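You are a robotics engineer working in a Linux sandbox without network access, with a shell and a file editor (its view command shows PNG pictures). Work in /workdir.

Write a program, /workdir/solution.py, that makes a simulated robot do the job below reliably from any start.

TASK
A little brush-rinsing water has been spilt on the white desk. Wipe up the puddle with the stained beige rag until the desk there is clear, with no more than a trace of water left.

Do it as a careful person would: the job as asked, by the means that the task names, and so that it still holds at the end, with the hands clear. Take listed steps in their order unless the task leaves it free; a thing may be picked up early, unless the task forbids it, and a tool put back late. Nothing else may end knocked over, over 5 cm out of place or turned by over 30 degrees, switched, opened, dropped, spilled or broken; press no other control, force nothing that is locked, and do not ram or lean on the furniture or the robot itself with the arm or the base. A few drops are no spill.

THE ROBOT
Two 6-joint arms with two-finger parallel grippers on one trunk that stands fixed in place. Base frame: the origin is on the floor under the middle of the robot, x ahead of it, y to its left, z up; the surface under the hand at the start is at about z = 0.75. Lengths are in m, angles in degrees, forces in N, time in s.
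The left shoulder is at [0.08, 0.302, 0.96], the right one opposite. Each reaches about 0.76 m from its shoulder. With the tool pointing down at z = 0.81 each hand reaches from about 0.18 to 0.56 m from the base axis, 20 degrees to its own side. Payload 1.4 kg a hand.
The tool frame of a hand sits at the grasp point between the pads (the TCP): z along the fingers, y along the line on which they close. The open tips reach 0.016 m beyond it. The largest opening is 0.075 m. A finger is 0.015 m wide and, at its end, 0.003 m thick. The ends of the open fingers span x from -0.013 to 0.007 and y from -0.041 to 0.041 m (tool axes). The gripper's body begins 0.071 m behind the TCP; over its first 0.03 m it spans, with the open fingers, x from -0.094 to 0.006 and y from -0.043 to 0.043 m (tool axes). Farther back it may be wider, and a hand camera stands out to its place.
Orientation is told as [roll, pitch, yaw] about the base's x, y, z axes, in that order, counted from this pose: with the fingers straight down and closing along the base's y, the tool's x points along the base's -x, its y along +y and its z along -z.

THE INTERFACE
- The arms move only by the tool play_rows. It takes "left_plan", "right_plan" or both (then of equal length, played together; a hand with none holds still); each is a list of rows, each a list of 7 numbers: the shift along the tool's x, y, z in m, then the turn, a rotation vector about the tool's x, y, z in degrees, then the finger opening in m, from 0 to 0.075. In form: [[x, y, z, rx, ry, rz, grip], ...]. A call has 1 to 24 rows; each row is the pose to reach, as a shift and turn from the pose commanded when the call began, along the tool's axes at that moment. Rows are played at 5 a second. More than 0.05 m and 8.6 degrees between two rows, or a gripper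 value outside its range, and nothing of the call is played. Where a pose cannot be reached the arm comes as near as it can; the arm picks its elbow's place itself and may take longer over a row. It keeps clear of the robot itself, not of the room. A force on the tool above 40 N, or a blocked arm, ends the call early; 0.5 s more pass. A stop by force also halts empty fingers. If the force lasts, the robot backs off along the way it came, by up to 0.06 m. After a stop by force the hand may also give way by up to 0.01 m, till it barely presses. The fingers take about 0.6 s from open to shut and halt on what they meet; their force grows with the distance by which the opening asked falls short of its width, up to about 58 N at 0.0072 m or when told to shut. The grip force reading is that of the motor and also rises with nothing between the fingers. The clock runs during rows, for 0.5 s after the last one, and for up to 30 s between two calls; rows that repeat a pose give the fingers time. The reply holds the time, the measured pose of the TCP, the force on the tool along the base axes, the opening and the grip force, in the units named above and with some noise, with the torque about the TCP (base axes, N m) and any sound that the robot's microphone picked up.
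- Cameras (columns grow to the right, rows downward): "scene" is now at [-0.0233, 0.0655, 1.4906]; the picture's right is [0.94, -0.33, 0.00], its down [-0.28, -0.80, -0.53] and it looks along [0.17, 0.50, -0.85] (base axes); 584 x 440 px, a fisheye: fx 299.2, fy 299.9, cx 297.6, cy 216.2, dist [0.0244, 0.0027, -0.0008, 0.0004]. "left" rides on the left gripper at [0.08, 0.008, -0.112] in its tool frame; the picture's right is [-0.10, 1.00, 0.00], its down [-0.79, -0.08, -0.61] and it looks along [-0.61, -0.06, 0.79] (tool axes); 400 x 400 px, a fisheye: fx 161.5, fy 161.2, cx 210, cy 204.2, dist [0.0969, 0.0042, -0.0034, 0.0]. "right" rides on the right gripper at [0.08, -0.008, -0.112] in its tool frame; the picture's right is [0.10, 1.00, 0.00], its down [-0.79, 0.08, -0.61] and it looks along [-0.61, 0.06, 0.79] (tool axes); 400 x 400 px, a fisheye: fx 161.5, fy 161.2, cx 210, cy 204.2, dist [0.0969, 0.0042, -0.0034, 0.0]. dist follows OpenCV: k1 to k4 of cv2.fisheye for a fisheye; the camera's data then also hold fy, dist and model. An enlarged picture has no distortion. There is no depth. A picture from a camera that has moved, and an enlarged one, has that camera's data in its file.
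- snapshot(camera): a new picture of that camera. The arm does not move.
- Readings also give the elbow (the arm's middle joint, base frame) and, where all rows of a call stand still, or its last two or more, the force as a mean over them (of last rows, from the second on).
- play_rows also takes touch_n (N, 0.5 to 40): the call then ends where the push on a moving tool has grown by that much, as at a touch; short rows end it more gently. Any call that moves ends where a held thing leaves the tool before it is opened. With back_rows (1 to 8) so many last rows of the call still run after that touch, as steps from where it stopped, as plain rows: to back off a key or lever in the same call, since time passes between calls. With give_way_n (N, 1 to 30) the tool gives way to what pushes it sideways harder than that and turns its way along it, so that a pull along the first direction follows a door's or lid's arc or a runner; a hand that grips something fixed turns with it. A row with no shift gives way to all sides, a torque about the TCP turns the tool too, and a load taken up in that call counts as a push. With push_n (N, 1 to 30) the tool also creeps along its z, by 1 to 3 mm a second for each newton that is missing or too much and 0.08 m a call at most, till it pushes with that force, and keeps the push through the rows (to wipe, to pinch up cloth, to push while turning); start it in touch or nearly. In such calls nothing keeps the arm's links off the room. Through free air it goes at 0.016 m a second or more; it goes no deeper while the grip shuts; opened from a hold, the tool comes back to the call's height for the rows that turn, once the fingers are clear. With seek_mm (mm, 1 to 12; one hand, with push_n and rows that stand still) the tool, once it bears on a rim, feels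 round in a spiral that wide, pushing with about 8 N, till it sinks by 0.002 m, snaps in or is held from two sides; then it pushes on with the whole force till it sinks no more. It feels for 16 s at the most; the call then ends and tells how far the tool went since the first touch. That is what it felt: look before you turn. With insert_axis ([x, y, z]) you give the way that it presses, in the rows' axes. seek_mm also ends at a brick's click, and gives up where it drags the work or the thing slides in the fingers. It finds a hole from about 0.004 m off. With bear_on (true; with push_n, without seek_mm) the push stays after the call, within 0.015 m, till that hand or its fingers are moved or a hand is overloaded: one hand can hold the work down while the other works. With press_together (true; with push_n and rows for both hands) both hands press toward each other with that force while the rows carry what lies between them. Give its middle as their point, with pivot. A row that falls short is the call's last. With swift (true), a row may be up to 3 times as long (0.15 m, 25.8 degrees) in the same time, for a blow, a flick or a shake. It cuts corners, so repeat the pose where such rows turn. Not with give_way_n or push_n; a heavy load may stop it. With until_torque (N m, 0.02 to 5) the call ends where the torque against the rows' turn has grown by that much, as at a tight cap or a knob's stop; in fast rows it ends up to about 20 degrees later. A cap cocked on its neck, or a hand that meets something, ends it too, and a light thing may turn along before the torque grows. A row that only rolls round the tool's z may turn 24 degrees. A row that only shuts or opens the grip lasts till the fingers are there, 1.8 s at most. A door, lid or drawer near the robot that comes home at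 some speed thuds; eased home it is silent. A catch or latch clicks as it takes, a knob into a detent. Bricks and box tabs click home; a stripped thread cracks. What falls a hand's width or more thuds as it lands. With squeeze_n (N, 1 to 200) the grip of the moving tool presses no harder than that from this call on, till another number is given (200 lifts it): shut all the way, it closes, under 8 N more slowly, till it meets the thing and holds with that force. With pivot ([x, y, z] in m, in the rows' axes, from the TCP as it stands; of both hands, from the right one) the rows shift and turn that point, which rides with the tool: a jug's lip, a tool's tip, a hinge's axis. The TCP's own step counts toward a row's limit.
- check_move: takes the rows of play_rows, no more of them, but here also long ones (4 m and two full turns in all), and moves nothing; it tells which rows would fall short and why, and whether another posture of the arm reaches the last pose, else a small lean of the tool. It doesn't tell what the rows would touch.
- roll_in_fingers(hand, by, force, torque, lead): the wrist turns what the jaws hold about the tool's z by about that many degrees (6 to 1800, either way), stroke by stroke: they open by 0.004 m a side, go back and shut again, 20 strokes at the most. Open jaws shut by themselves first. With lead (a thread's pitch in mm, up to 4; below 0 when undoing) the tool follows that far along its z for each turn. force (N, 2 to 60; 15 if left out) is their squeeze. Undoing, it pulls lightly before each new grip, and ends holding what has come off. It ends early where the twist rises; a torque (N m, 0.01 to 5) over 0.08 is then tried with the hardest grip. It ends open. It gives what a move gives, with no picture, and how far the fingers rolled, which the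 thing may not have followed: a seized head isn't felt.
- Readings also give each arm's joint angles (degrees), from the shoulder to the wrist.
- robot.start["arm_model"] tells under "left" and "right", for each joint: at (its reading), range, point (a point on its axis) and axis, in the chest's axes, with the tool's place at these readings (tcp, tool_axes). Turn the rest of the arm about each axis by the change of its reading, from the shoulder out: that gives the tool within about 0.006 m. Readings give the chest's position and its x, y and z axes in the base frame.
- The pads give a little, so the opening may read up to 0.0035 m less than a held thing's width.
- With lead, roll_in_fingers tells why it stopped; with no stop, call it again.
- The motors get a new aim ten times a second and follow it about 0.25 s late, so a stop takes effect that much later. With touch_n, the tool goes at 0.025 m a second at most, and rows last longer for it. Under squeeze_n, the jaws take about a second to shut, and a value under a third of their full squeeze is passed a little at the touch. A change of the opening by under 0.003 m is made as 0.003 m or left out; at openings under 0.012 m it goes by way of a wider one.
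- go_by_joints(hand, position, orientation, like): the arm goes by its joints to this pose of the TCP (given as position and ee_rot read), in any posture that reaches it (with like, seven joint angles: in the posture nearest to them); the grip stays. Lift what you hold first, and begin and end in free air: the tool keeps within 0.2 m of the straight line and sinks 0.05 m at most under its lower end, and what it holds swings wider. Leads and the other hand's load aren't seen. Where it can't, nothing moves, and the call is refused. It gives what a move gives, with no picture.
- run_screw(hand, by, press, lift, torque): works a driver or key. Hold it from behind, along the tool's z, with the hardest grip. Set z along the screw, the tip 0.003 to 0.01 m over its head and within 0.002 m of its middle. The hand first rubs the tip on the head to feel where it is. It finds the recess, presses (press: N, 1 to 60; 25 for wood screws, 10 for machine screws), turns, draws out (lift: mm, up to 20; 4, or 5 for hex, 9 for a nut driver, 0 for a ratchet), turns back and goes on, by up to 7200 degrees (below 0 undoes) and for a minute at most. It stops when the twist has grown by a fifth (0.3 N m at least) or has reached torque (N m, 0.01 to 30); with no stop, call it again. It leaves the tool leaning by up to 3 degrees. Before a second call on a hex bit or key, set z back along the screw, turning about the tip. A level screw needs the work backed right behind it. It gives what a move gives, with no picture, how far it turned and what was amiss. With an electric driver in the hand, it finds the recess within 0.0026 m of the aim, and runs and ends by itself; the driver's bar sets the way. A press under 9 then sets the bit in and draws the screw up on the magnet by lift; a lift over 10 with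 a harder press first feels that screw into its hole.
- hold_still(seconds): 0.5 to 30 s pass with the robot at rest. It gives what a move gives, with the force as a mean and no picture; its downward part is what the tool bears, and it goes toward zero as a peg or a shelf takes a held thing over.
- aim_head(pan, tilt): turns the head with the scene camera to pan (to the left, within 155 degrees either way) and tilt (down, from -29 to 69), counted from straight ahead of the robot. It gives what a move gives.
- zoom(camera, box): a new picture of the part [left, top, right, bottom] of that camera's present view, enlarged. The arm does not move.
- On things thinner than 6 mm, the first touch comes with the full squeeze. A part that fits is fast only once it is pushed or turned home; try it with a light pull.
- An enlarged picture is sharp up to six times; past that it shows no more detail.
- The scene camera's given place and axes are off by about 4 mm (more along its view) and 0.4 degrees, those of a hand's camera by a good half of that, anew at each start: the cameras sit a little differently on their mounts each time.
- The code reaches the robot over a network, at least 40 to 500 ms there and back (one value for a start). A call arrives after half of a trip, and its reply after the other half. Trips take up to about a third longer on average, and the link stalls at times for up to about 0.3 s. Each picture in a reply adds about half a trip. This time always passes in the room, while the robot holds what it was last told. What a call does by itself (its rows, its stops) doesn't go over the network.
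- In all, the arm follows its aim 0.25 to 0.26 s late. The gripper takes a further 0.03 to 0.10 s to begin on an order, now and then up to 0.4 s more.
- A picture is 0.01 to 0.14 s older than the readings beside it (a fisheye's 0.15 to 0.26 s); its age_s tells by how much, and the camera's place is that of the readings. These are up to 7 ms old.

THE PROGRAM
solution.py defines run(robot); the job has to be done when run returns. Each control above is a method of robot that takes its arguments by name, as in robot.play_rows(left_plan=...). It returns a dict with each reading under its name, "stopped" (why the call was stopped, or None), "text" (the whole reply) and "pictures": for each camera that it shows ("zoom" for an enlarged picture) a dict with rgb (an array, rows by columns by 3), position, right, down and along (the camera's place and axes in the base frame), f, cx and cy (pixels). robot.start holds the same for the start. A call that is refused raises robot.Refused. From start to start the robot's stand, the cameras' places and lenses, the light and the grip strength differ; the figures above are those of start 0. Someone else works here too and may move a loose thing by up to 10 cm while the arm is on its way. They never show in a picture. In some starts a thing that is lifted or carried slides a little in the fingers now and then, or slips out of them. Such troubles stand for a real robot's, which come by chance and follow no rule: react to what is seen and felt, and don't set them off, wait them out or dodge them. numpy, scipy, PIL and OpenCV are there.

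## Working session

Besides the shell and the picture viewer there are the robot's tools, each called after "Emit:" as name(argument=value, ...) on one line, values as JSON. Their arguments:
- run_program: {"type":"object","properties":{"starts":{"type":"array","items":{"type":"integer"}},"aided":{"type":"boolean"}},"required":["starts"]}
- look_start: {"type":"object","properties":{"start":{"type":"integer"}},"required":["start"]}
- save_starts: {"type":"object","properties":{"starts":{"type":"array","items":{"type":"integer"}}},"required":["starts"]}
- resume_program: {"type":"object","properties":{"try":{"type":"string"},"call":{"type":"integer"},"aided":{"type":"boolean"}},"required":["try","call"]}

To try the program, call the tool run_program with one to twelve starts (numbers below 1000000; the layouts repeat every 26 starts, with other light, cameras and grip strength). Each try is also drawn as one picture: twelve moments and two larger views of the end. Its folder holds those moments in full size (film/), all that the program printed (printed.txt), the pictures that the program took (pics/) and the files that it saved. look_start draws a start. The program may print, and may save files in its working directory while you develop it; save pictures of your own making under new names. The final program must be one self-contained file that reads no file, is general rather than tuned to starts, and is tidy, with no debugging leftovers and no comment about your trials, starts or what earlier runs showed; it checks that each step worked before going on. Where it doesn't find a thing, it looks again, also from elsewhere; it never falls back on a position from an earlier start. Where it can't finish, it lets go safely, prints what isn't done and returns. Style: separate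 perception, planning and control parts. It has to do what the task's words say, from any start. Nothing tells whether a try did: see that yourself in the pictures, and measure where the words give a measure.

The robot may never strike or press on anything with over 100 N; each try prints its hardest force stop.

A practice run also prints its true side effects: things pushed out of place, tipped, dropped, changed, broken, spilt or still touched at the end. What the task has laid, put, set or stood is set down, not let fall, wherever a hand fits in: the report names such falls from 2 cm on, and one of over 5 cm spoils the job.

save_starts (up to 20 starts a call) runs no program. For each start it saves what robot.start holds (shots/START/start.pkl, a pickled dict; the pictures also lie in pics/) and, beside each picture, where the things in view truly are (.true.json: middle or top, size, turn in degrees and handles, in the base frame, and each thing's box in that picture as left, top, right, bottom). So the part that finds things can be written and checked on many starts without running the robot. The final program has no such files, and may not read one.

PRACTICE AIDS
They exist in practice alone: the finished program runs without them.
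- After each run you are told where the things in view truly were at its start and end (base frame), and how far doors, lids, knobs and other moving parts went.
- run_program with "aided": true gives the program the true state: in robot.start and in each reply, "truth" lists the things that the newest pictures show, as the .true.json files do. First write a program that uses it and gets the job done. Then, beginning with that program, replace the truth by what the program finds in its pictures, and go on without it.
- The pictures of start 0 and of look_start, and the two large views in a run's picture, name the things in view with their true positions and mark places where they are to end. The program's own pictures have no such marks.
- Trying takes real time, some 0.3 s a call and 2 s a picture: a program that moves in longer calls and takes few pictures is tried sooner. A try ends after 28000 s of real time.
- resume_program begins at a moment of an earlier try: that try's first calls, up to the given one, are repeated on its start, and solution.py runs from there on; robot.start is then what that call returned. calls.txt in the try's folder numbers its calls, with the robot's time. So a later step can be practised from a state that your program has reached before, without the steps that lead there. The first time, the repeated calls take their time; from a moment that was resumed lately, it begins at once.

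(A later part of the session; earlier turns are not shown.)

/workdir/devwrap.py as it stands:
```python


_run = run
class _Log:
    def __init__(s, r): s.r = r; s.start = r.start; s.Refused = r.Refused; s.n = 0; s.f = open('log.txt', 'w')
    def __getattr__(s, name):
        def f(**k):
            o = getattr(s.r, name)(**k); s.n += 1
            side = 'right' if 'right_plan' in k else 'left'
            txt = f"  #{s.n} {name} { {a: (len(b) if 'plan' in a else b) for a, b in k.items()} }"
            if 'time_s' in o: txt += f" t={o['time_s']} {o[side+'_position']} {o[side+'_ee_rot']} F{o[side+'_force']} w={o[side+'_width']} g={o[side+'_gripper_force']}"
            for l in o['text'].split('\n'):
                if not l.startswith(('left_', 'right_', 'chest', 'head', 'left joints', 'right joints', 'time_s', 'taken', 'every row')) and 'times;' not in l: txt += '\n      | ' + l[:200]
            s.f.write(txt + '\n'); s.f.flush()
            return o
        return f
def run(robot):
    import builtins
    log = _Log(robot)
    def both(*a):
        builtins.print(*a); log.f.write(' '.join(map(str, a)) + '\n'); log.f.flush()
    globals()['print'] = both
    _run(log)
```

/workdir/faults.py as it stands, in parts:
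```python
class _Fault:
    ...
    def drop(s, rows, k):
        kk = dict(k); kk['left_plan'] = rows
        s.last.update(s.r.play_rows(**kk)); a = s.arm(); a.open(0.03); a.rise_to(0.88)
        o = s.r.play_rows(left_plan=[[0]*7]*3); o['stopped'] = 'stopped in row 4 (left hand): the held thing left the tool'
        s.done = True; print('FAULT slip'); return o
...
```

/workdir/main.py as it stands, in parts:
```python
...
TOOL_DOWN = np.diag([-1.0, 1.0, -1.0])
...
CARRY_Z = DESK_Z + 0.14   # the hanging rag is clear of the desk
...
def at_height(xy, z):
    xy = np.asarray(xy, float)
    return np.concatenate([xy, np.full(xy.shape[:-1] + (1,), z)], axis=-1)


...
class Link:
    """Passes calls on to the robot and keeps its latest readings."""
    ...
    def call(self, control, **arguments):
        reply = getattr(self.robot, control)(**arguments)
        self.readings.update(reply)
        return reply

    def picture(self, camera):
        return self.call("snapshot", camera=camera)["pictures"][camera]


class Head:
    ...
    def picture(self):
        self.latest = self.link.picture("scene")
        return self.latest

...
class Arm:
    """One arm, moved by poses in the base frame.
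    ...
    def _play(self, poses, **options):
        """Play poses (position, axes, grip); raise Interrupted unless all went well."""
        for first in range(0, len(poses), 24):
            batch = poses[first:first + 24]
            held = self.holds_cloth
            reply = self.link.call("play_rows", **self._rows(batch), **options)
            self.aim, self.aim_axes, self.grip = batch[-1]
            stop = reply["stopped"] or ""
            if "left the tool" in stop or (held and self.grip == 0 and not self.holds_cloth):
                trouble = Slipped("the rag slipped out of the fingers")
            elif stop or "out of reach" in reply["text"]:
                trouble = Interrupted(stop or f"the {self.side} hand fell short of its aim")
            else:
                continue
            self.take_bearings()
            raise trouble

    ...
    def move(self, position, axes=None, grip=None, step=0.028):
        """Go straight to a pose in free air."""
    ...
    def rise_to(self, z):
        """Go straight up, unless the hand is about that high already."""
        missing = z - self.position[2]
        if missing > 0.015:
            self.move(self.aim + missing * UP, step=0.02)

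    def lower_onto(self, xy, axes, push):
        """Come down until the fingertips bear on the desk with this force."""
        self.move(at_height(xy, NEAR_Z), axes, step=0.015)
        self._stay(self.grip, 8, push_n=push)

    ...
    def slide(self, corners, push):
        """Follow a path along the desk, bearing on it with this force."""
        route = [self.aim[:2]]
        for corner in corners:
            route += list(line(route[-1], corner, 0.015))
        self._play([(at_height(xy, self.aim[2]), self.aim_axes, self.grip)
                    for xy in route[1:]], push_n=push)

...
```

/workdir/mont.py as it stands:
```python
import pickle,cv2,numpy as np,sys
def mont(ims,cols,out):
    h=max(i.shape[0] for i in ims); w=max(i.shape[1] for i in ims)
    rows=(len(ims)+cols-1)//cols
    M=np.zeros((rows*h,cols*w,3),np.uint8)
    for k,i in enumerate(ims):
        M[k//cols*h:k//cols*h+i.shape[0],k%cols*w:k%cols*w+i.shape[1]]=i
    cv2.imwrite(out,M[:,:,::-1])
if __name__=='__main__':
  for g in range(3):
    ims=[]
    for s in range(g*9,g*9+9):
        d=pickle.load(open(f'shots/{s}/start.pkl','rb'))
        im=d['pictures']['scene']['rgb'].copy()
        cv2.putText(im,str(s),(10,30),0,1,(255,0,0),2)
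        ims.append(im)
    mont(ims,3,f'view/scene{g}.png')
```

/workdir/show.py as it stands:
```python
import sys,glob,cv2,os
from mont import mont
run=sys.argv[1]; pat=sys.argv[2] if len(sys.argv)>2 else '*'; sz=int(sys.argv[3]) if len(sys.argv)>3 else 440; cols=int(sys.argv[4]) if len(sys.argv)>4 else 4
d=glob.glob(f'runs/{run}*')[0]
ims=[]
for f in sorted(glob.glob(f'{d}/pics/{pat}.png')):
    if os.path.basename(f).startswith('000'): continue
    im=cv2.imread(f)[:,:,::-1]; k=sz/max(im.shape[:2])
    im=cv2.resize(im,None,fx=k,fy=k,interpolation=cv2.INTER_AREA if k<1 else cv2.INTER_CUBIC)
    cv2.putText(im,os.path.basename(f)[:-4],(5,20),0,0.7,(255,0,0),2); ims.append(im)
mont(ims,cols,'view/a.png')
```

Emit:
run_program(starts=[19,20,21,22,23,24])

```text
start 19: the program ran to its end; ended at 126 s after 76 calls; force stops 0; side effects: none; picture: runs/015_start19/film.png
truly, at the start (base frame, m): stained rag middle [0.359, 0.284, 0.757], its own corners [[0.423, 0.229, 0.753], [0.352, 0.199, 0.751], [0.266, 0.313, 0.751], [0.362, 0.322, 0.751]], 71% lying open; rinsing cup middle [0.396, 0.037, 0.793], turned 180.0 degrees; wax dauber middle [0.392, -0.042, 0.785], turned 180.0 degrees; yellow jar cap middle [0.384, 0.446, 0.789], turned -90.0 degrees; yellow paint brush middle [0.384, -0.119, 0.837], turned -178.0 degrees; red paint brush middle [0.385, -0.132, 0.838], turned 179.0 degrees; yellow paint jar middle [0.384, 0.446, 0.771], turned -90.0 degrees; brush pot middle [0.405, -0.125, 0.8], turned 180.0 degrees; red jar cap middle [0.447, 0.466, 0.789], turned -90.0 degrees; black jar cap middle [0.386, 0.522, 0.789], turned -90.0 degrees; red paint jar middle [0.447, 0.466, 0.771], turned -90.0 degrees; black paint jar middle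 [0.386, 0.522, 0.771], turned -90.0 degrees; green jar cap middle [0.51, 0.478, 0.789], turned -90.0 degrees; open wax tin middle [0.49, -0.095, 0.76], turned 180.0 degrees; green paint jar middle [0.51, 0.478, 0.771], turned -90.0 degrees; white paint jar middle [0.574, 0.412, 0.771], turned -90.0 degrees
truly, at the end (base frame, m): stained rag middle [0.305, 0.294, 0.76], its own corners [[0.36, 0.259, 0.752], [0.301, 0.261, 0.751], [0.268, 0.293, 0.75], [0.337, 0.325, 0.75]], 33% lying open; yellow jar cap middle [0.384, 0.446, 0.789], turned -90.0 degrees; yellow paint jar middle [0.384, 0.446, 0.771], turned -90.0 degrees; black jar cap middle [0.386, 0.522, 0.789], turned -90.0 degrees; red jar cap middle [0.447, 0.466, 0.789], turned -90.0 degrees; black paint jar middle [0.386, 0.522, 0.771], turned -90.0 degrees; red paint jar middle [0.447, 0.466, 0.771], turned -90.0 degrees; green jar cap middle [0.51, 0.478, 0.789], turned -90.0 degrees; kitchen scale middle [0.49, -0.45, 0.759], turned -90.0 degrees; red paint brush middle [0.385, -0.132, 0.838], turned 179.0 degrees; green paint jar middle [0.51, 0.478, 0.771], turned -90.0 degrees; yellow paint brush middle [0.384, -0.119, 0.837], turned -178.0 degrees; brush pot middle [0.405, -0.125, 0.8], turned 180.0 degrees; white paint jar middle [0.574, 0.412, 0.771], turned -90.0 degrees; brown sneaker middle [0.529, -0.235, 0.801], turned -176.0 degrees; white shoelace middle [0.495, -0.605, 0.752]
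truly, parts that move: kitchen scale tare button slides from 0 (shut) to 2 (open) mm: -0 at the start, -0 to -0 on the way, -0 at the end
Puddle of 25 cm2 at [0.258 0.13 ].
FAULT moved ('move', (-0.06, -0.085), 1)
Trying again: the rag is no longer under the hand.
Rag taken at [0.299 0.209].
Wipe 1: no water to be seen.
Wipe 2: no water to be seen.
Done: the desk is clear and the rag lies back in its place.

start 20: the program ran to its end; ended at 163 s after 91 calls; force stops 0; side effects: none; picture: runs/015_start20/film.png
truly, at the start (base frame, m): stained rag middle [0.359, 0.234, 0.757], its own corners [[0.423, 0.179, 0.753], [0.352, 0.149, 0.751], [0.266, 0.263, 0.751], [0.362, 0.272, 0.751]], 71% lying open; yellow jar cap middle [0.384, 0.396, 0.789], turned -90.0 degrees; black jar cap middle [0.386, 0.472, 0.789], turned -90.0 degrees; yellow paint jar middle [0.384, 0.396, 0.771], turned -90.0 degrees; black paint jar middle [0.386, 0.472, 0.771], turned -90.0 degrees; red jar cap middle [0.447, 0.416, 0.789], turned -90.0 degrees; rinsing cup middle [0.396, -0.013, 0.793], turned 180.0 degrees; red paint jar middle [0.447, 0.416, 0.771], turned -90.0 degrees; wax dauber middle [0.392, -0.092, 0.785], turned 180.0 degrees; yellow paint brush middle [0.384, -0.169, 0.837], turned -178.0 degrees; green jar cap middle [0.51, 0.428, 0.789], turned -90.0 degrees; red paint brush middle [0.385, -0.182, 0.838], turned 179.0 degrees; green paint jar middle [0.51, 0.428, 0.771], turned -90.0 degrees; brush pot middle [0.405, -0.175, 0.8], turned 180.0 degrees; white paint jar middle [0.574, 0.362, 0.771], turned -90.0 degrees; mixing cup middle [0.585, 0.438, 0.773], turned 180.0 degrees
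truly, at the end (base frame, m): stained rag middle [0.352, 0.31, 0.761], its own corners [[0.412, 0.29, 0.751], [0.37, 0.245, 0.752], [0.332, 0.35, 0.754], [0.348, 0.335, 0.754]], 30% lying open; yellow jar cap middle [0.384, 0.396, 0.789], turned -90.0 degrees; black jar cap middle [0.386, 0.472, 0.789], turned -90.0 degrees; yellow paint jar middle [0.384, 0.396, 0.771], turned -90.0 degrees; black paint jar middle [0.386, 0.472, 0.771], turned -90.0 degrees; red jar cap middle [0.447, 0.416, 0.789], turned -90.0 degrees; red paint jar middle [0.447, 0.416, 0.771], turned -90.0 degrees; red paint brush middle [0.385, -0.182, 0.838], turned 179.0 degrees; kitchen scale tare button middle [0.404, -0.555, 0.769], slid to -0.0 (shut 0.0, open 0.002); yellow paint brush middle [0.384, -0.169, 0.837], turned -178.0 degrees; green jar cap middle [0.51, 0.428, 0.789], turned -90.0 degrees; green paint jar middle [0.51, 0.428, 0.771], turned -90.0 degrees; kitchen scale middle [0.49, -0.5, 0.759], turned -90.0 degrees; brush pot middle [0.405, -0.175, 0.8], turned 180.0 degrees; brown sneaker middle [0.529, -0.285, 0.801], turned -176.0 degrees; white paint jar middle [0.574, 0.362, 0.771], turned -90.0 degrees
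truly, parts that move: kitchen scale tare button slides from 0 (shut) to 2 (open) mm: -0 at the start, -0 to -0 on the way, -0 at the end; right desk drawer slides from 0 (shut) to 220 (open) mm: 0 at the start, 0 to 0 on the way, 0 at the end
Puddle of 24 cm2 at [0.258 0.075].
FAULT moved ('move', (0.0, 0.09), 2)
Trying again: the rag is no longer under the hand.
Rag taken at [0.347 0.304].
Wipe 1: 0.2 cm2 are still wet.
Wipe 2: no water to be seen.
Wipe 3: no water to be seen.
Done: the desk is clear and the rag lies back in its place.

start 21: the program ran to its end; ended at 122 s after 76 calls; force stops 0; side effects: none; picture: runs/015_start21/film.png
truly, at the start (base frame, m): stained rag middle [0.359, 0.284, 0.757], its own corners [[0.423, 0.229, 0.753], [0.352, 0.199, 0.751], [0.266, 0.313, 0.751], [0.362, 0.322, 0.751]], 71% lying open; rinsing cup middle [0.396, 0.037, 0.793], turned 180.0 degrees; wax dauber middle [0.392, -0.042, 0.785], turned 180.0 degrees; yellow paint brush middle [0.384, -0.119, 0.837], turned -178.0 degrees; red paint brush middle [0.385, -0.132, 0.838], turned 179.0 degrees; brush pot middle [0.405, -0.125, 0.8], turned 180.0 degrees; yellow jar cap middle [0.384, 0.446, 0.789], turned -90.0 degrees; yellow paint jar middle [0.384, 0.446, 0.771], turned -90.0 degrees; black jar cap middle [0.386, 0.522, 0.789], turned -90.0 degrees; red jar cap middle [0.447, 0.466, 0.789], turned -90.0 degrees; open wax tin middle [0.49, -0.095, 0.76], turned 180.0 degrees; black paint jar middle [0.386, 0.522, 0.771], turned -90.0 degrees; red paint jar middle [0.447, 0.466, 0.771], turned -90.0 degrees; green jar cap middle [0.51, 0.478, 0.789], turned -90.0 degrees; grey insole middle [0.582, 0.023, 0.752], turned 3.0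 degrees; green paint jar middle [0.51, 0.478, 0.771], turned -90.0 degrees
truly, at the end (base frame, m): stained rag middle [0.434, 0.294, 0.759], its own corners [[0.481, 0.299, 0.761], [0.409, 0.252, 0.751], [0.395, 0.288, 0.751], [0.49, 0.321, 0.751]], 27% lying open; yellow jar cap middle [0.384, 0.446, 0.789], turned -90.0 degrees; yellow paint jar middle [0.384, 0.446, 0.771], turned -90.0 degrees; black jar cap middle [0.386, 0.522, 0.789], turned -90.0 degrees; red jar cap middle [0.447, 0.466, 0.789], turned -90.0 degrees; kitchen scale tare button middle [0.404, -0.505, 0.769], slid to -0.0 (shut 0.0, open 0.002); black paint jar middle [0.386, 0.522, 0.771], turned -90.0 degrees; red paint jar middle [0.447, 0.466, 0.771], turned -90.0 degrees; green jar cap middle [0.51, 0.478, 0.789], turned -90.0 degrees; kitchen scale middle [0.49, -0.45, 0.759], turned -90.0 degrees; red paint brush middle [0.385, -0.132, 0.838], turned 179.0 degrees; green paint jar middle [0.51, 0.478, 0.771], turned -90.0 degrees; yellow paint brush middle [0.384, -0.119, 0.837], turned -178.0 degrees; brush pot middle [0.405, -0.125, 0.8], turned 180.0 degrees; brown sneaker middle [0.529, -0.235, 0.801], turned -176.0 degrees; white paint jar middle [0.574, 0.412, 0.771], turned -90.0 degrees
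truly, parts that move: kitchen scale tare button slides from 0 (shut) to 2 (open) mm: -0 at the start, -0 to -0 on the way, -0 at the end
Puddle of 25 cm2 at [0.258 0.119].
FAULT moved ('move', (0.1, 0.0), 1)
Trying again: the rag is no longer under the hand.
Rag taken at [0.428 0.278].
Wipe 1: no water to be seen.
Wipe 2: no water to be seen.
Done: the desk is clear and the rag lies back in its place.

start 22: the program ran to its end; ended at 361 s after 176 calls; force stops 13, the hardest at 40 N; side effects: none; picture: runs/015_start22/film.png
truly, at the start (base frame, m): stained rag middle [0.359, 0.284, 0.757], its own corners [[0.423, 0.229, 0.753], [0.352, 0.199, 0.751], [0.266, 0.313, 0.751], [0.362, 0.322, 0.751]], 71% lying open; yellow paint brush middle [0.384, -0.119, 0.837], turned -178.0 degrees; red paint brush middle [0.385, -0.132, 0.838], turned 179.0 degrees; rinsing cup middle [0.396, 0.037, 0.793], turned 180.0 degrees; wax dauber middle [0.392, -0.042, 0.785], turned 180.0 degrees; brush pot middle [0.405, -0.125, 0.8], turned 180.0 degrees; yellow jar cap middle [0.384, 0.446, 0.789], turned -90.0 degrees; yellow paint jar middle [0.384, 0.446, 0.771], turned -90.0 degrees; open wax tin middle [0.49, -0.095, 0.76], turned 180.0 degrees; black jar cap middle [0.386, 0.522, 0.789], turned -90.0 degrees; red jar cap middle [0.447, 0.466, 0.789], turned -90.0 degrees; black paint jar middle [0.386, 0.522, 0.771], turned -90.0 degrees; red paint jar middle [0.447, 0.466, 0.771], turned -90.0 degrees; grey insole middle [0.582, 0.023, 0.752], turned 3.0 degrees; green jar cap middle [0.51, 0.478, 0.789], turned -90.0 degrees; brown sneaker middle [0.529, -0.235, 0.801], turned -176.0 degrees
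truly, at the end (base frame, m): stained rag middle [0.358, 0.279, 0.763], its own corners [[0.397, 0.293, 0.75], [0.313, 0.258, 0.757], [0.319, 0.253, 0.756], [0.4, 0.322, 0.75]], 25% lying open; yellow jar cap middle [0.384, 0.446, 0.789], turned -90.0 degrees; yellow paint jar middle [0.384, 0.446, 0.771], turned -90.0 degrees; black jar cap middle [0.386, 0.522, 0.789], turned -90.0 degrees; red jar cap middle [0.447, 0.466, 0.789], turned -90.0 degrees; kitchen scale tare button middle [0.404, -0.505, 0.769], slid to -0.0 (shut 0.0, open 0.002); black paint jar middle [0.386, 0.522, 0.771], turned -90.0 degrees; red paint jar middle [0.447, 0.466, 0.771], turned -90.0 degrees; kitchen scale middle [0.49, -0.45, 0.759], turned -90.0 degrees; green jar cap middle [0.51, 0.478, 0.789], turned -90.0 degrees; red paint brush middle [0.385, -0.132, 0.838], turned 179.0 degrees; green paint jar middle [0.51, 0.478, 0.771], turned -90.0 degrees; yellow paint brush middle [0.384, -0.119, 0.837], turned -178.0 degrees; brush pot middle [0.405, -0.125, 0.8], turned 180.0 degrees; brown sneaker middle [0.529, -0.235, 0.801], turned -176.0 degrees; white paint jar middle [0.574, 0.412, 0.771], turned -90.0 degrees
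truly, parts that move: kitchen scale tare button slides from 0 (shut) to 2 (open) mm: -0 at the start, -0 to -0 on the way, -0 at the end
at [0.258 0.117].
Rag taken at [0.353 0.285].
FAULT slip
Trying again: the rag slipped out of the fingers.
Rag taken at [0.278 0.122].
Trying again: stopped in row 4 (left hand): the force on the tool passed its limit at 40 N (the readings are from after the stop); the commanded pose is now the measured one.
Trying again: stopped in row 4 (left hand): the force on the tool passed its limit at 40 N (the readings are from after the stop); the commanded pose is now the measured one.
Trying again: stopped in row 4 (left hand): the force on the tool passed its limit at 40 N (the readings are from after the stop); the commanded pose is now the measured one.
Trying again: stopped in row 3 (left hand): the force on the tool passed its limit at 40 N (the readings are from after the stop); the commanded pose is now the measured one.
Wipe 1: no water to be seen.
Trying again: stopped in row 5 (left hand): the force on the tool passed its limit at 40 N (the readings are from after the stop); the commanded pose is now the measured one.
Trying again: stopped in row 21 (left hand): the force on the tool passed its limit at 40 N (the readings are from after the stop); the commanded pose is now the measured one.
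Trying again: stopped in row 4 (left hand): the force on the tool passed its limit at 40 N (the readings are from after the stop); the commanded pose is now the measured one.
Trying again: stopped in row 4 (left hand): the force on the tool passed its limit at 40 N (the readings are from after the stop); the commanded pose is now the measured one.
Trying again: stopped in row 21 (left hand): the force on the tool passed its limit at 40 N (the readings are from after the stop); the commanded pose is now the measured one.
Trying again: stopped in row 22 (left hand): the force on the tool passed its limit at 40 N (the readings are from after the stop); the commanded pose is now the measured one.
Trying again: stopped in row 4 (left hand): the force on the tool passed its limit at 40 N (the readings are from after the stop); the commanded pose is now the measured one.
Trying again: stopped in row 4 (left hand): the force on the tool passed its limit at 40 N (the readings are from after the stop); the commanded pose is now the measured one.
Trying again: stopped in row 4 (left hand): the force on the tool passed its limit at 40 N (the readings are from after the stop); the commanded pose is now the measured one.
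Not done, the desk is not dry: too many steps went wrong.

start 23: the program ran to its end; ended at 167 s after 93 calls; force stops 0; side effects: none; picture: runs/015_start23/film.png
truly, at the start (base frame, m): stained rag middle [0.359, 0.284, 0.757], its own corners [[0.423, 0.229, 0.753], [0.352, 0.199, 0.751], [0.266, 0.313, 0.751], [0.362, 0.322, 0.751]], 71% lying open; yellow jar cap middle [0.384, 0.446, 0.789], turned -90.0 degrees; rinsing cup middle [0.396, 0.037, 0.793], turned 180.0 degrees; wax dauber middle [0.392, -0.042, 0.785], turned 180.0 degrees; yellow paint jar middle [0.384, 0.446, 0.771], turned -90.0 degrees; yellow paint brush middle [0.384, -0.119, 0.837], turned -178.0 degrees; red paint brush middle [0.385, -0.132, 0.838], turned 179.0 degrees; red jar cap middle [0.447, 0.466, 0.789], turned -90.0 degrees; black jar cap middle [0.386, 0.522, 0.789], turned -90.0 degrees; red paint jar middle [0.447, 0.466, 0.771], turned -90.0 degrees; brush pot middle [0.405, -0.125, 0.8], turned 180.0 degrees; black paint jar middle [0.386, 0.522, 0.771], turned -90.0 degrees; green jar cap middle [0.51, 0.478, 0.789], turned -90.0 degrees; green paint jar middle [0.51, 0.478, 0.771], turned -90.0 degrees; open wax tin middle [0.49, -0.095, 0.76], turned 180.0 degrees; white paint jar middle [0.574, 0.412, 0.771], turned -90.0 degrees
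truly, at the end (base frame, m): stained rag middle [0.346, 0.3, 0.761], its own corners [[0.394, 0.277, 0.754], [0.352, 0.258, 0.751], [0.313, 0.324, 0.751], [0.38, 0.311, 0.752]], 25% lying open; yellow jar cap middle [0.384, 0.446, 0.789], turned -90.0 degrees; yellow paint jar middle [0.384, 0.446, 0.771], turned -90.0 degrees; black jar cap middle [0.386, 0.522, 0.789], turned -90.0 degrees; red jar cap middle [0.447, 0.466, 0.789], turned -90.0 degrees; black paint jar middle [0.386, 0.522, 0.771], turned -90.0 degrees; kitchen scale tare button middle [0.404, -0.505, 0.769], slid to -0.0 (shut 0.0, open 0.002); red paint jar middle [0.447, 0.466, 0.771], turned -90.0 degrees; red paint brush middle [0.385, -0.132, 0.838], turned 179.0 degrees; green jar cap middle [0.51, 0.478, 0.789], turned -90.0 degrees; kitchen scale middle [0.49, -0.45, 0.759], turned -90.0 degrees; yellow paint brush middle [0.384, -0.119, 0.837], turned -178.0 degrees; green paint jar middle [0.51, 0.478, 0.771], turned -90.0 degrees; brush pot middle [0.405, -0.125, 0.8], turned 180.0 degrees; brown sneaker middle [0.529, -0.235, 0.801], turned -176.0 degrees; white paint jar middle [0.574, 0.412, 0.771], turned -90.0 degrees
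truly, parts that move: kitchen scale tare button slides from 0 (shut) to 2 (open) mm: -0 at the start, -0 to -0 on the way, -0 at the end
Puddle of 25 cm2 at [0.257 0.125].
Rag taken at [0.352 0.286].
FAULT slip
Trying again: the rag slipped out of the fingers.
Rag taken at [0.257 0.157].
Wipe 1: no water to be seen.
Wipe 2: no water to be seen.
Done: the desk is clear and the rag lies back in its place.

start 24: the program ran to its end; ended at 162 s after 91 calls; force stops 0; side effects: none; picture: runs/015_start24/film.png
truly, at the start (base frame, m): stained rag middle [0.359, 0.284, 0.757], its own corners [[0.423, 0.229, 0.753], [0.352, 0.199, 0.751], [0.266, 0.313, 0.751], [0.362, 0.322, 0.751]], 71% lying open; rinsing cup middle [0.396, 0.037, 0.793], turned 180.0 degrees; wax dauber middle [0.392, -0.042, 0.785], turned 180.0 degrees; yellow paint brush middle [0.384, -0.119, 0.837], turned -178.0 degrees; red paint brush middle [0.385, -0.132, 0.838], turned 179.0 degrees; yellow jar cap middle [0.384, 0.446, 0.789], turned -90.0 degrees; black jar cap middle [0.386, 0.522, 0.789], turned -90.0 degrees; brush pot middle [0.405, -0.125, 0.8], turned 180.0 degrees; yellow paint jar middle [0.384, 0.446, 0.771], turned -90.0 degrees; red jar cap middle [0.447, 0.466, 0.789], turned -90.0 degrees; black paint jar middle [0.386, 0.522, 0.771], turned -90.0 degrees; red paint jar middle [0.447, 0.466, 0.771], turned -90.0 degrees; green jar cap middle [0.51, 0.478, 0.789], turned -90.0 degrees; open wax tin middle [0.49, -0.095, 0.76], turned 180.0 degrees; green paint jar middle [0.51, 0.478, 0.771], turned -90.0 degrees; white paint jar middle [0.574, 0.412, 0.771], turned -90.0 degrees
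truly, at the end (base frame, m): stained rag middle [0.35, 0.287, 0.759], its own corners [[0.358, 0.258, 0.751], [0.344, 0.256, 0.75], [0.298, 0.294, 0.751], [0.367, 0.289, 0.751]], 26% lying open; yellow jar cap middle [0.384, 0.446, 0.789], turned -90.0 degrees; yellow paint jar middle [0.384, 0.446, 0.771], turned -90.0 degrees; black jar cap middle [0.386, 0.522, 0.789], turned -90.0 degrees; red jar cap middle [0.447, 0.466, 0.789], turned -90.0 degrees; black paint jar middle [0.386, 0.522, 0.771], turned -90.0 degrees; red paint jar middle [0.447, 0.466, 0.771], turned -90.0 degrees; red paint brush middle [0.385, -0.132, 0.838], turned 179.0 degrees; green jar cap middle [0.51, 0.478, 0.789], turned -90.0 degrees; kitchen scale middle [0.49, -0.45, 0.759], turned -90.0 degrees; yellow paint brush middle [0.384, -0.119, 0.837], turned -178.0 degrees; green paint jar middle [0.51, 0.478, 0.771], turned -90.0 degrees; brush pot middle [0.405, -0.125, 0.8], turned 180.0 degrees; brown sneaker middle [0.529, -0.235, 0.801], turned -176.0 degrees; white paint jar middle [0.574, 0.412, 0.771], turned -90.0 degrees; white shoelace middle [0.495, -0.605, 0.752]
truly, parts that move: kitchen scale tare button slides from 0 (shut) to 2 (open) mm: -0 at the start, -0 to -0 on the way, -0 at the end
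Puddle of 24 cm2 at [0.253 0.122].
Rag taken at [0.356 0.282].
FAULT slip
Trying again: the rag slipped out of the fingers.
Rag taken at [0.278 0.16 ].
Wipe 1: no water to be seen.
Wipe 2: no water to be seen.
Done: the desk is clear and the rag lies back in its place.
```

```bash
cd /workdir && grep -n "" runs/015_start22/log.txt | sed -n 48,100p | grep -v -e snapshot -e "Trying again: stopped" | cut -c1-170 | sed 's/play_rows //; s/left_plan//'; sed -n 20,40p runs/013_start11/log.txt | tail -9 | cut -c1-150
```

```text
48:  #44 {'': 2, 'push_n': 12.0} t=64.8 [0.2763, 0.1191, 0.7655] [-1.0, 8.2, 30.2] F[-0.3, 4.4, 14.1] w=0.0625 g=5.3
49:  #45 {'': 2, 'push_n': 12.0} t=66.5 [0.2764, 0.1188, 0.7654] [-1.0, 8.3, 30.2] F[0.2, 3.6, 14.2] w=0.0544 g=4.5
50:  #46 {'': 2, 'push_n': 12.0} t=68.0 [0.2764, 0.1187, 0.7654] [-1.0, 8.3, 30.2] F[0.1, 4.5, 15.7] w=0.0466 g=4.2
51:  #47 {'': 2, 'push_n': 12.0} t=69.5 [0.2764, 0.1186, 0.7654] [-1.0, 8.4, 30.2] F[-0.3, 3.4, 15.1] w=0.0385 g=4.9
52:  #48 {'': 2, 'push_n': 12.0} t=71.0 [0.2766, 0.1185, 0.7655] [-1.0, 8.4, 30.2] F[0.3, 3.6, 15.1] w=0.0303 g=5.0
53:  #49 {'': 2, 'push_n': 12.0} t=72.6 [0.2767, 0.1184, 0.7655] [-1.0, 8.5, 30.2] F[0.2, 3.9, 13.3] w=0.0226 g=5.1
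54:  #50 {'': 3, 'squeeze_n': 30.0} t=75.4 [0.2771, 0.1182, 0.7655] [-1.0, 8.5, 30.1] F[0.7, 2.9, 14.3] w=0.0033 g=33.2
55:  #51 {'': 8} t=77.9 [0.2698, 0.1196, 0.8882] [0.6, 9.4, 29.9] F[1.1, 0.3, -2.5] w=0.0033 g=32.4
56:Rag taken at [0.278 0.122].
58:  #53 check_move {'': 19}
59:  #54 {'': 3} t=80.6 [0.2584, 0.12, 0.8931] [-0.2, 7.6, 44.8] F[3.7, -0.4, -0.3] w=0.0033 g=32.7
60:  #55 {'': 8} t=83.2 [0.2585, 0.1189, 0.7821] [-1.1, 7.4, 44.9] F[-0.6, 0.7, 2.7] w=0.0033 g=32.8
61:  #56 {'': 8, 'push_n': 1.0} t=85.7 [0.2578, 0.1186, 0.7767] [-1.0, 7.4, 44.9] F[-0.3, -0.6, 2.2] w=0.0033 g=32.9
62:  #57 {'': 24, 'push_n': 1.0} t=91.5 [0.2671, 0.1542, 0.7666] [-3.6, 8.2, 45.4] F[3.3, 3.3, 6.0] w=0.0033 g=32.6
63:  #58 {'': 24, 'push_n': 1.0} t=93.0 [0.2646, 0.142, 0.7671] [-1.1, 5.4, 45.0] F[-0.2, 1.4, 0.2] w=0.0033 g=32.6
64:      | stops so far: 1, the hardest at 40 N
65:      | stopped in row 4 (left hand): the force on the tool passed its limit at 40 N (the readings are from after the stop); the commanded pose is now the measured one
67:  #59 {'': 7} t=95.4 [0.2618, 0.1437, 0.8855] [-0.3, 5.7, 45.5] F[0.1, 0.9, -3.0] w=0.0033 g=33.2
68:      | stops so far: 1, the hardest at 40 N
70:  #61 check_move {'': 19}
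71:  #62 {'': 1} t=97.7 [0.2589, 0.1204, 0.8941] [-1.0, 7.2, 44.7] F[-3.6, 2.8, -1.6] w=0.0033 g=32.4
72:      | stops so far: 1, the hardest at 40 N
73:  #63 {'': 8} t=100.2 [0.259, 0.1174, 0.7799] [-0.6, 7.8, 44.9] F[-0.5, 0.1, 1.5] w=0.0033 g=32.8
74:      | stops so far: 1, the hardest at 40 N
75:  #64 {'': 8, 'push_n': 1.0} t=102.8 [0.2571, 0.1176, 0.7738] [-0.4, 7.9, 44.9] F[-0.3, 0.5, 1.6] w=0.0033 g=32.5
76:      | stops so far: 1, the hardest at 40 N
77:  #65 {'': 24, 'push_n': 1.0} t=108.5 [0.2649, 0.1568, 0.7668] [-2.6, 8.2, 45.3] F[4.8, 2.7, 5.7] w=0.0033 g=32.6
78:      | stops so far: 1, the hardest at 40 N
79:  #66 {'': 24, 'push_n': 1.0} t=110.1 [0.2606, 0.1391, 0.767] [-0.4, 6.2, 45.1] F[-0.3, -0.5, 1.1] w=0.0033 g=32.3
80:      | stops so far: 2, the hardest at 40 N
81:      | stopped in row 4 (left hand): the force on the tool passed its limit at 40 N (the readings are from after the stop); the commanded pose is now the measured one
83:  #67 {'': 7} t=112.4 [0.2584, 0.1402, 0.8854] [0.2, 6.5, 45.1] F[2.0, -0.3, -3.6] w=0.0033 g=32.7
84:      | stops so far: 2, the hardest at 40 N
86:  #69 check_move {'': 19}
87:  #70 {'': 1} t=114.8 [0.2583, 0.1203, 0.8945] [-0.9, 7.1, 44.8] F[-2.0, 2.5, -1.1] w=0.0033 g=32.6
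88:      | stops so far: 2, the hardest at 40 N
89:  #71 {'': 8} t=117.3 [0.2577, 0.1178, 0.7808] [-0.3, 7.9, 45.0] F[0.0, 0.8, 2.4] w=0.0033 g=32.4
90:      | stops so far: 2, the hardest at 40 N
91:  #72 {'': 8, 'push_n': 1.0} t=119.8 [0.2566, 0.1181, 0.7753] [-0.1, 8.0, 45.0] F[-0.6, 0.1, 1.2] w=0.0033 g=32.7
92:      | stops so far: 2, the hardest at 40 N
93:  #73 {'': 24, 'push_n': 1.0} t=125.5 [0.2661, 0.1543, 0.7669] [-3.2, 8.6, 45.3] F[2.7, 2.1, 7.0] w=0.0033 g=32.4
94:      | stops so far: 2, the hardest at 40 N
95:  #74 {'': 24, 'push_n': 1.0} t=127.2 [0.2607, 0.1352, 0.7672] [-0.6, 6.4, 45.0] F[0.4, -0.6, -0.9] w=0.0033 g=32.8
96:      | stops so far: 3, the hardest at 40 N
97:      | stopped in row 4 (left hand): the force on the tool passed its limit at 40 N (the readings are from after the stop); the commanded pose is now the measured one
99:  #75 {'': 7} t=129.5 [0.2584, 0.1361, 0.8857] [0.2, 6.7, 45.0] F[-0.6, 2.1, -3.3] w=0.0033 g=32.5
100:      | stops so far: 3, the hardest at 40 N
  #30 play_rows {'left_plan': 8} t=41.3 [0.2573, 0.1144, 0.7826] [-0.5, 7.3, 44.7] F[0.6, 0.2, 2.6] w=0.0017 g=51.1
  #31 play_rows {'left_plan': 8, 'push_n': 1.0} t=43.7 [0.2566, 0.1142, 0.777] [-0.6, 7.3, 44.7] F[1.1, 1.3, 1.3] w=0.0017 g=51.5
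  #32 play_rows {'left_plan': 24, 'push_n': 1.0} t=49.3 [0.267, 0.1529, 0.7659] [-4.3, 7.0, 45.5] F[3.4, 4.7, 9.3] w=0.0017 g=51.4
  #33 play_rows {'left_plan': 24, 'push_n': 1.0} t=55.0 [0.2181, 0.0796, 0.767] [-0.2, 8.2, 45.1] F[-2.1, 3.1, 3.9] w=0.0017 g=50.7
  #34 play_rows {'left_plan': 24, 'push_n': 1.0} t=60.6 [0.2606, 0.1053, 0.7666] [-2.6, 9.4, 45.1] F[2.3, -4.1, 2.9] w=0.0017 g=50.7
  #35 play_rows {'left_plan': 13, 'push_n': 1.0} t=64.0 [0.2688, 0.0673, 0.7672] [-0.2, 8.3, 45.1] F[-3.9, 5.0, 4.6] w=0.0017 g=51.2
  #36 play_rows {'left_plan': 7} t=66.3 [0.2691, 0.0676, 0.8869] [0.4, 8.3, 45.1] F[2.8, -1.8, -3.0] w=0.0017 g=51.1
  #37 play_rows {'left_plan': 9} t=68.9 [0.3499, 0.2794, 0.8935] [-0.9, 7.7, 45.4] F[-6.5, -1.5, -1.8] w=0.0017 g=51.1
  #38 zoom {'camera': 'scene', 'box': [243, 202, 326, 281]}
```

View /workdir/runs/015_start22/film.png

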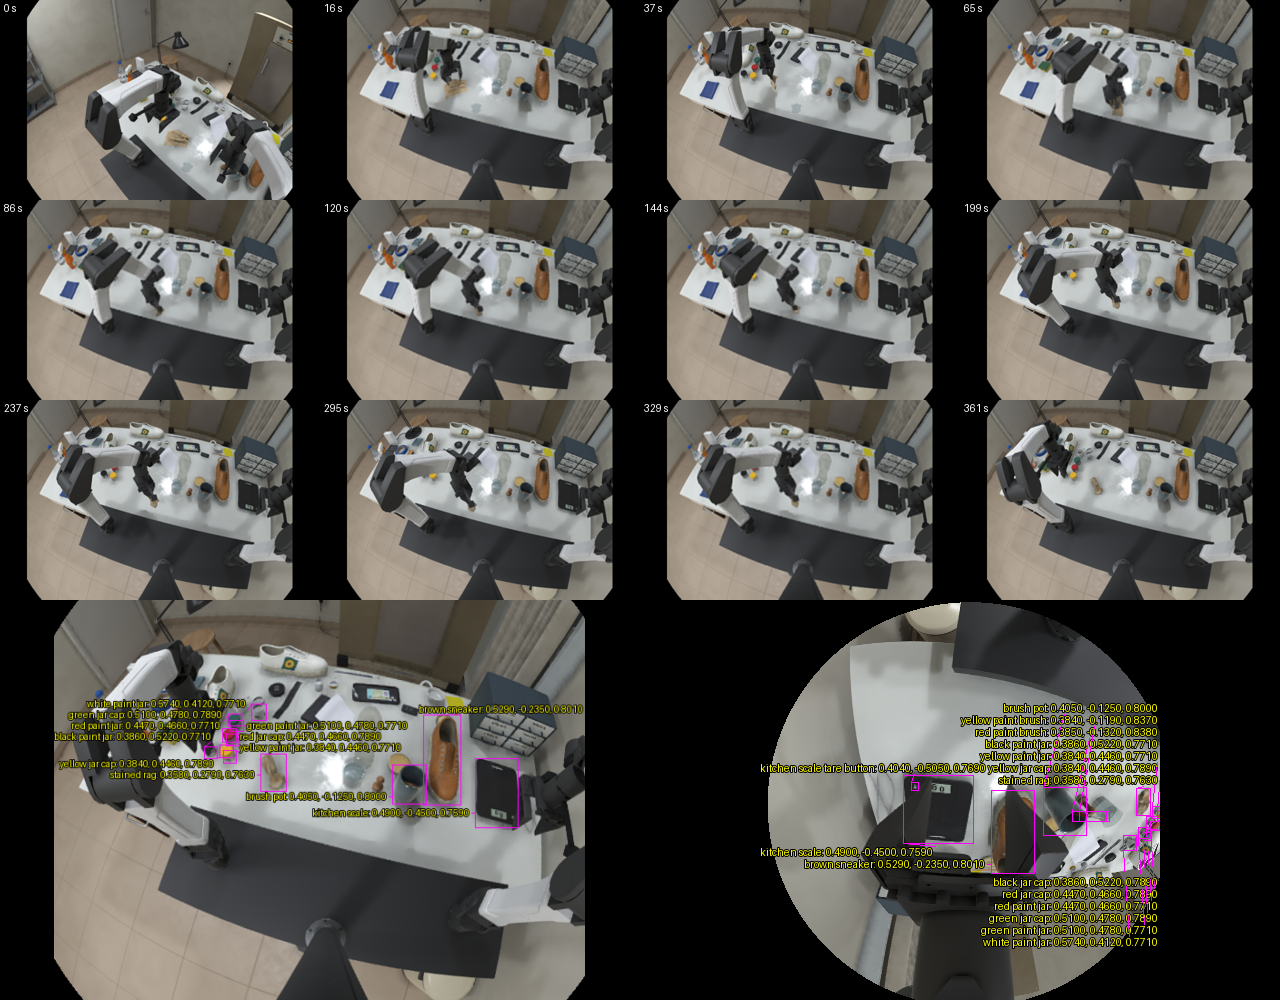

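```bash
cd /workdir && cat > tail3.py <<'E'
def run(robot):
    r=_Log(robot)
    L=Link(r); L.call('hold_still',seconds=0.5); a=Arm(L,'left'); a.grip=0.0
    L.picture('left')
    c=np.array([0.258,0.117])
    corners=[c+[x,y*s] for x,s in zip([0.03,0.0,-0.03,-0.015,0.015],[1,-1,1,-1,1]) for y in (-0.058,0.058)]
    def ax(yaw,lean): return Rotation.from_euler("zy",[yaw,lean],degrees=True).as_matrix()@TOOL_DOWN
    for name,axes in [('lean about y',ax(45,8)),('no lean',ax(55,0)),('yaw 0',ax(0,8))]:
        r.f.write(name+'\n')
        try:
            a.move(at_height(c,CARRY_Z),axes); a.lower_onto(c,axes,1)
            for k in corners: a.slide([k],1)
        except Interrupted as e: pass
        L.picture('left')
        a.rise_to(CARRY_Z)
    r.f.flush()
E
cat main.py devwrap.py tail3.py > solution.py
```

```text
(no output)
```

Emit:
resume_program(try="015_start22", call=51)

```text
start 22: the program ran to its end; ended at 169 s after 47 calls; force stops 0; side effects: rag is still touched; picture: runs/016_start22/film.png
truly, at the start (base frame, m): stained rag middle [0.359, 0.284, 0.757], its own corners [[0.423, 0.229, 0.753], [0.352, 0.199, 0.751], [0.266, 0.313, 0.751], [0.362, 0.322, 0.751]], 71% lying open; yellow paint brush middle [0.384, -0.119, 0.837], turned -178.0 degrees; red paint brush middle [0.385, -0.132, 0.838], turned 179.0 degrees; rinsing cup middle [0.396, 0.037, 0.793], turned 180.0 degrees; wax dauber middle [0.392, -0.042, 0.785], turned 180.0 degrees; brush pot middle [0.405, -0.125, 0.8], turned 180.0 degrees; yellow jar cap middle [0.384, 0.446, 0.789], turned -90.0 degrees; yellow paint jar middle [0.384, 0.446, 0.771], turned -90.0 degrees; open wax tin middle [0.49, -0.095, 0.76], turned 180.0 degrees; black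 jar cap middle [0.386, 0.522, 0.789], turned -90.0 degrees; red jar cap middle [0.447, 0.466, 0.789], turned -90.0 degrees; black paint jar middle [0.386, 0.522, 0.771], turned -90.0 degrees; red paint jar middle [0.447, 0.466, 0.771], turned -90.0 degrees; grey insole middle [0.582, 0.023, 0.752], turned 3.0 degrees; green jar cap middle [0.51, 0.478, 0.789], turned -90.0 degrees; brown sneaker middle [0.529, -0.235, 0.801], turned -176.0 degrees
truly, at the end (base frame, m): stained rag middle [0.273, 0.173, 0.87], its own corners [[0.305, 0.189, 0.852], [0.229, 0.169, 0.841], [0.222, 0.176, 0.844], [0.32, 0.198, 0.853]], 17% lying open; rinsing cup middle [0.418, 0.016, 0.793], turned -159.0 degrees; wax dauber middle [0.392, -0.042, 0.785], turned 180.0 degrees; kitchen scale tare button middle [0.404, -0.505, 0.769], slid to -0.0 (shut 0.0, open 0.002); yellow jar cap middle [0.384, 0.446, 0.789], turned -90.0 degrees; kitchen scale middle [0.49, -0.45, 0.759], turned -90.0 degrees; yellow paint jar middle [0.384, 0.446, 0.771], turned -90.0 degrees; red paint brush middle [0.385, -0.132, 0.838], turned 179.0 degrees; yellow paint brush middle [0.384, -0.119, 0.837], turned -178.0 degrees; brush pot middle [0.405, -0.125, 0.8], turned 180.0 degrees; red jar cap middle [0.447, 0.466, 0.789], turned -90.0 degrees; red paint jar middle [0.447, 0.466, 0.771], turned -90.0 degrees; brown sneaker middle [0.529, -0.235, 0.801], turned -176.0 degrees; open wax tin middle [0.49, -0.095, 0.76], turned 180.0 degrees; grey insole middle [0.582, 0.023, 0.752], turned 3.0 degrees; paper tissue middle [0.627, 0.137, 0.757], its own corners [[0.739, 0.169, 0.761], [0.602, 0.213, 0.769], [0.506, 0.08, 0.75], [0.66, 0.083, 0.75]], 100% lying open
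truly, parts that move: kitchen scale tare button slides from 0 (shut) to 2 (open) mm: -0 at the start, -0 to -0 on the way, -0 at the end
```

```bash
cd /workdir && grep -v "stops so far" runs/016*/log.txt | cut -c1-130 | sed "s/play_rows {'left_plan'://; s/w=.*//"; python show.py 016 '*left' 400 4
```

```text
  #1 hold_still {'seconds': 0.5} t=79.3 [0.2699, 0.1194, 0.8882] [0.6, 9.4, 29.9] F[1.0, 0.4, -2.4] 
  #2 snapshot {'camera': 'left'}
lean about y
  #3  3} t=81.5 [0.2609, 0.1165, 0.8925] [5.2, 5.4, 45.3] F[4.5, -2.2, -1.0] 
  #4  8} t=84.0 [0.2602, 0.1156, 0.7839] [4.9, 5.3, 45.2] F[0.3, 0.5, 1.9] 
  #5  8, 'push_n': 1} t=86.5 [0.259, 0.1162, 0.7766] [5.0, 5.3, 45.3] F[0.9, -1.0, 2.6] 
  #6  5, 'push_n': 1} t=88.4 [0.2853, 0.0622, 0.7697] [5.1, 4.9, 45.0] F[-4.8, 3.9, 2.1] 
  #7  8, 'push_n': 1} t=90.9 [0.2909, 0.1589, 0.7663] [1.9, 7.4, 45.1] F[2.5, -5.9, 1.2] 
  #8  3, 'push_n': 1} t=92.5 [0.277, 0.1649, 0.7663] [0.3, 4.5, 45.6] F[6.0, -0.7, 3.3] 
  #9  8, 'push_n': 1} t=95.0 [0.2547, 0.072, 0.7672] [6.8, 3.5, 45.3] F[-1.5, 5.3, 3.9] 
  #10  2, 'push_n': 1} t=96.3 [0.2413, 0.0571, 0.7681] [3.0, 3.5, 45.7] F[6.2, 0.6, 5.3] 
  #11  8, 'push_n': 1} t=98.8 [0.2349, 0.157, 0.7665] [0.9, 7.4, 45.1] F[0.8, -5.0, 1.6] 
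  #12  1, 'push_n': 1} t=99.9 [0.2367, 0.1652, 0.7662] [3.4, 7.7, 45.2] F[-4.3, -1.3, 3.4] 
  #13  8, 'push_n': 1} t=102.4 [0.2379, 0.0682, 0.7676] [6.3, 4.4, 45.1] F[-1.9, 3.5, 2.2] 
  #14  3, 'push_n': 1} t=104.0 [0.2543, 0.0659, 0.7671] [8.1, 6.5, 44.9] F[-6.6, 3.1, 4.4] 
  #15  8, 'push_n': 1} t=106.5 [0.2739, 0.1573, 0.7663] [1.7, 8.3, 45.1] F[1.6, -4.8, 3.5] 
  #16 snapshot {'camera': 'left'}
  #17  7} t=109.4 [0.2663, 0.1751, 0.8807] [5.9, 6.0, 45.3] F[3.7, -0.7, -2.3] 
no lean
  #18  3} t=110.9 [0.2602, 0.118, 0.8924] [-0.2, -0.2, 54.8] F[4.9, -2.4, 0.3] 
  #19  8} t=113.4 [0.2613, 0.1155, 0.7814] [-0.6, -0.1, 55.0] F[-1.4, 2.7, 2.1] 
  #20  8, 'push_n': 1} t=115.9 [0.2619, 0.1155, 0.7752] [-0.5, -0.1, 55.0] F[-0.5, 1.3, 2.4] 
  #21  5, 'push_n': 1} t=117.8 [0.2857, 0.0624, 0.7704] [-0.2, 0.0, 55.0] F[-2.8, 4.1, 2.3] 
  #22  8, 'push_n': 1} t=120.4 [0.2903, 0.1647, 0.7667] [-1.9, 1.7, 55.0] F[3.5, -4.7, 1.6] 
  #23  3, 'push_n': 1} t=121.9 [0.2794, 0.1668, 0.7668] [-5.0, -0.6, 55.8] F[3.9, 1.2, 3.4] 
  #24  8, 'push_n': 1} t=124.4 [0.258, 0.0665, 0.768] [0.1, -1.5, 55.1] F[-2.1, 3.6, 1.9] 
  #25  2, 'push_n': 1} t=125.7 [0.2419, 0.0567, 0.7686] [-2.6, -1.4, 55.9] F[4.4, -0.4, 4.0] 
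  #26  8, 'push_n': 1} t=128.2 [0.2306, 0.1603, 0.7671] [-2.6, 3.0, 55.0] F[1.9, -3.7, 1.2] 
  #27  1, 'push_n': 1} t=129.3 [0.235, 0.1663, 0.7664] [-0.8, 2.9, 54.7] F[-6.2, -1.7, 5.1] 
  #28  8, 'push_n': 1} t=131.9 [0.2437, 0.064, 0.7708] [-0.4, -1.2, 55.1] F[-2.9, 3.7, 1.4] 
  #29  3, 'push_n': 1} t=133.4 [0.2717, 0.0615, 0.7686] [-0.5, -1.0, 55.2] F[-3.3, 1.9, 1.8] 
  #30  8, 'push_n': 1} t=135.9 [0.2756, 0.1638, 0.7667] [-2.1, 1.9, 55.0] F[3.1, -6.0, 0.4] 
  #31 snapshot {'camera': 'left'}
  #32  7} t=138.8 [0.2687, 0.1751, 0.8826] [0.4, 0.3, 55.2] F[1.8, -1.2, -2.3] 
yaw 0
  #33  8} t=141.3 [0.2624, 0.1193, 0.8934] [0.1, 6.3, 0.6] F[-2.7, 2.6, -0.4] 
  #34  8} t=143.9 [0.2585, 0.1159, 0.7807] [0.4, 8.0, 0.1] F[0.4, 0.8, 1.8] 
  #35  8, 'push_n': 1} t=146.4 [0.2581, 0.1152, 0.7752] [0.1, 8.1, 0.0] F[-0.8, -0.1, 1.8] 
  #36  5, 'push_n': 1} t=148.3 [0.2825, 0.0616, 0.7703] [0.4, 8.5, -0.4] F[-3.1, 4.0, 2.2] 
  #37  8, 'push_n': 1} t=150.8 [0.2911, 0.1586, 0.7665] [-3.4, 7.6, -0.2] F[3.0, -5.0, 2.1] 
  #38  3, 'push_n': 1} t=152.3 [0.282, 0.1602, 0.7664] [-3.5, 3.4, -0.3] F[6.8, -1.0, 3.1] 
  #39  8, 'push_n': 1} t=154.8 [0.2527, 0.0635, 0.7675] [0.7, 8.5, -0.3] F[-2.7, 4.1, 2.4] 
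  #40  2, 'push_n': 1} t=156.2 [0.239, 0.0558, 0.7679] [-0.6, 5.8, -0.1] F[8.1, -1.8, 2.7] 
  #41  8, 'push_n': 1} t=158.7 [0.2422, 0.1491, 0.7667] [-5.8, 5.4, -0.2] F[3.6, -6.5, 3.1] 
  #42  1, 'push_n': 1} t=159.8 [0.2438, 0.1594, 0.7662] [-3.7, 7.4, -0.3] F[-1.8, -2.8, 4.3] 
  #43  8, 'push_n': 1} t=162.3 [0.2351, 0.0653, 0.7673] [1.2, 9.0, -0.4] F[-2.1, 5.0, 2.6] 
  #44  3, 'push_n': 1} t=163.8 [0.2595, 0.061, 0.7672] [0.6, 9.9, -0.3] F[-3.7, 1.3, 3.0] 
  #45  8, 'push_n': 1} t=166.4 [0.2764, 0.1467, 0.7666] [-6.4, 7.8, -0.2] F[2.7, -7.5, 3.5] 
  #46 snapshot {'camera': 'left'}
  #47  7} t=169.3 [0.2666, 0.1737, 0.8783] [-0.1, 9.6, -0.3] F[2.3, -2.6, -1.8] 
```

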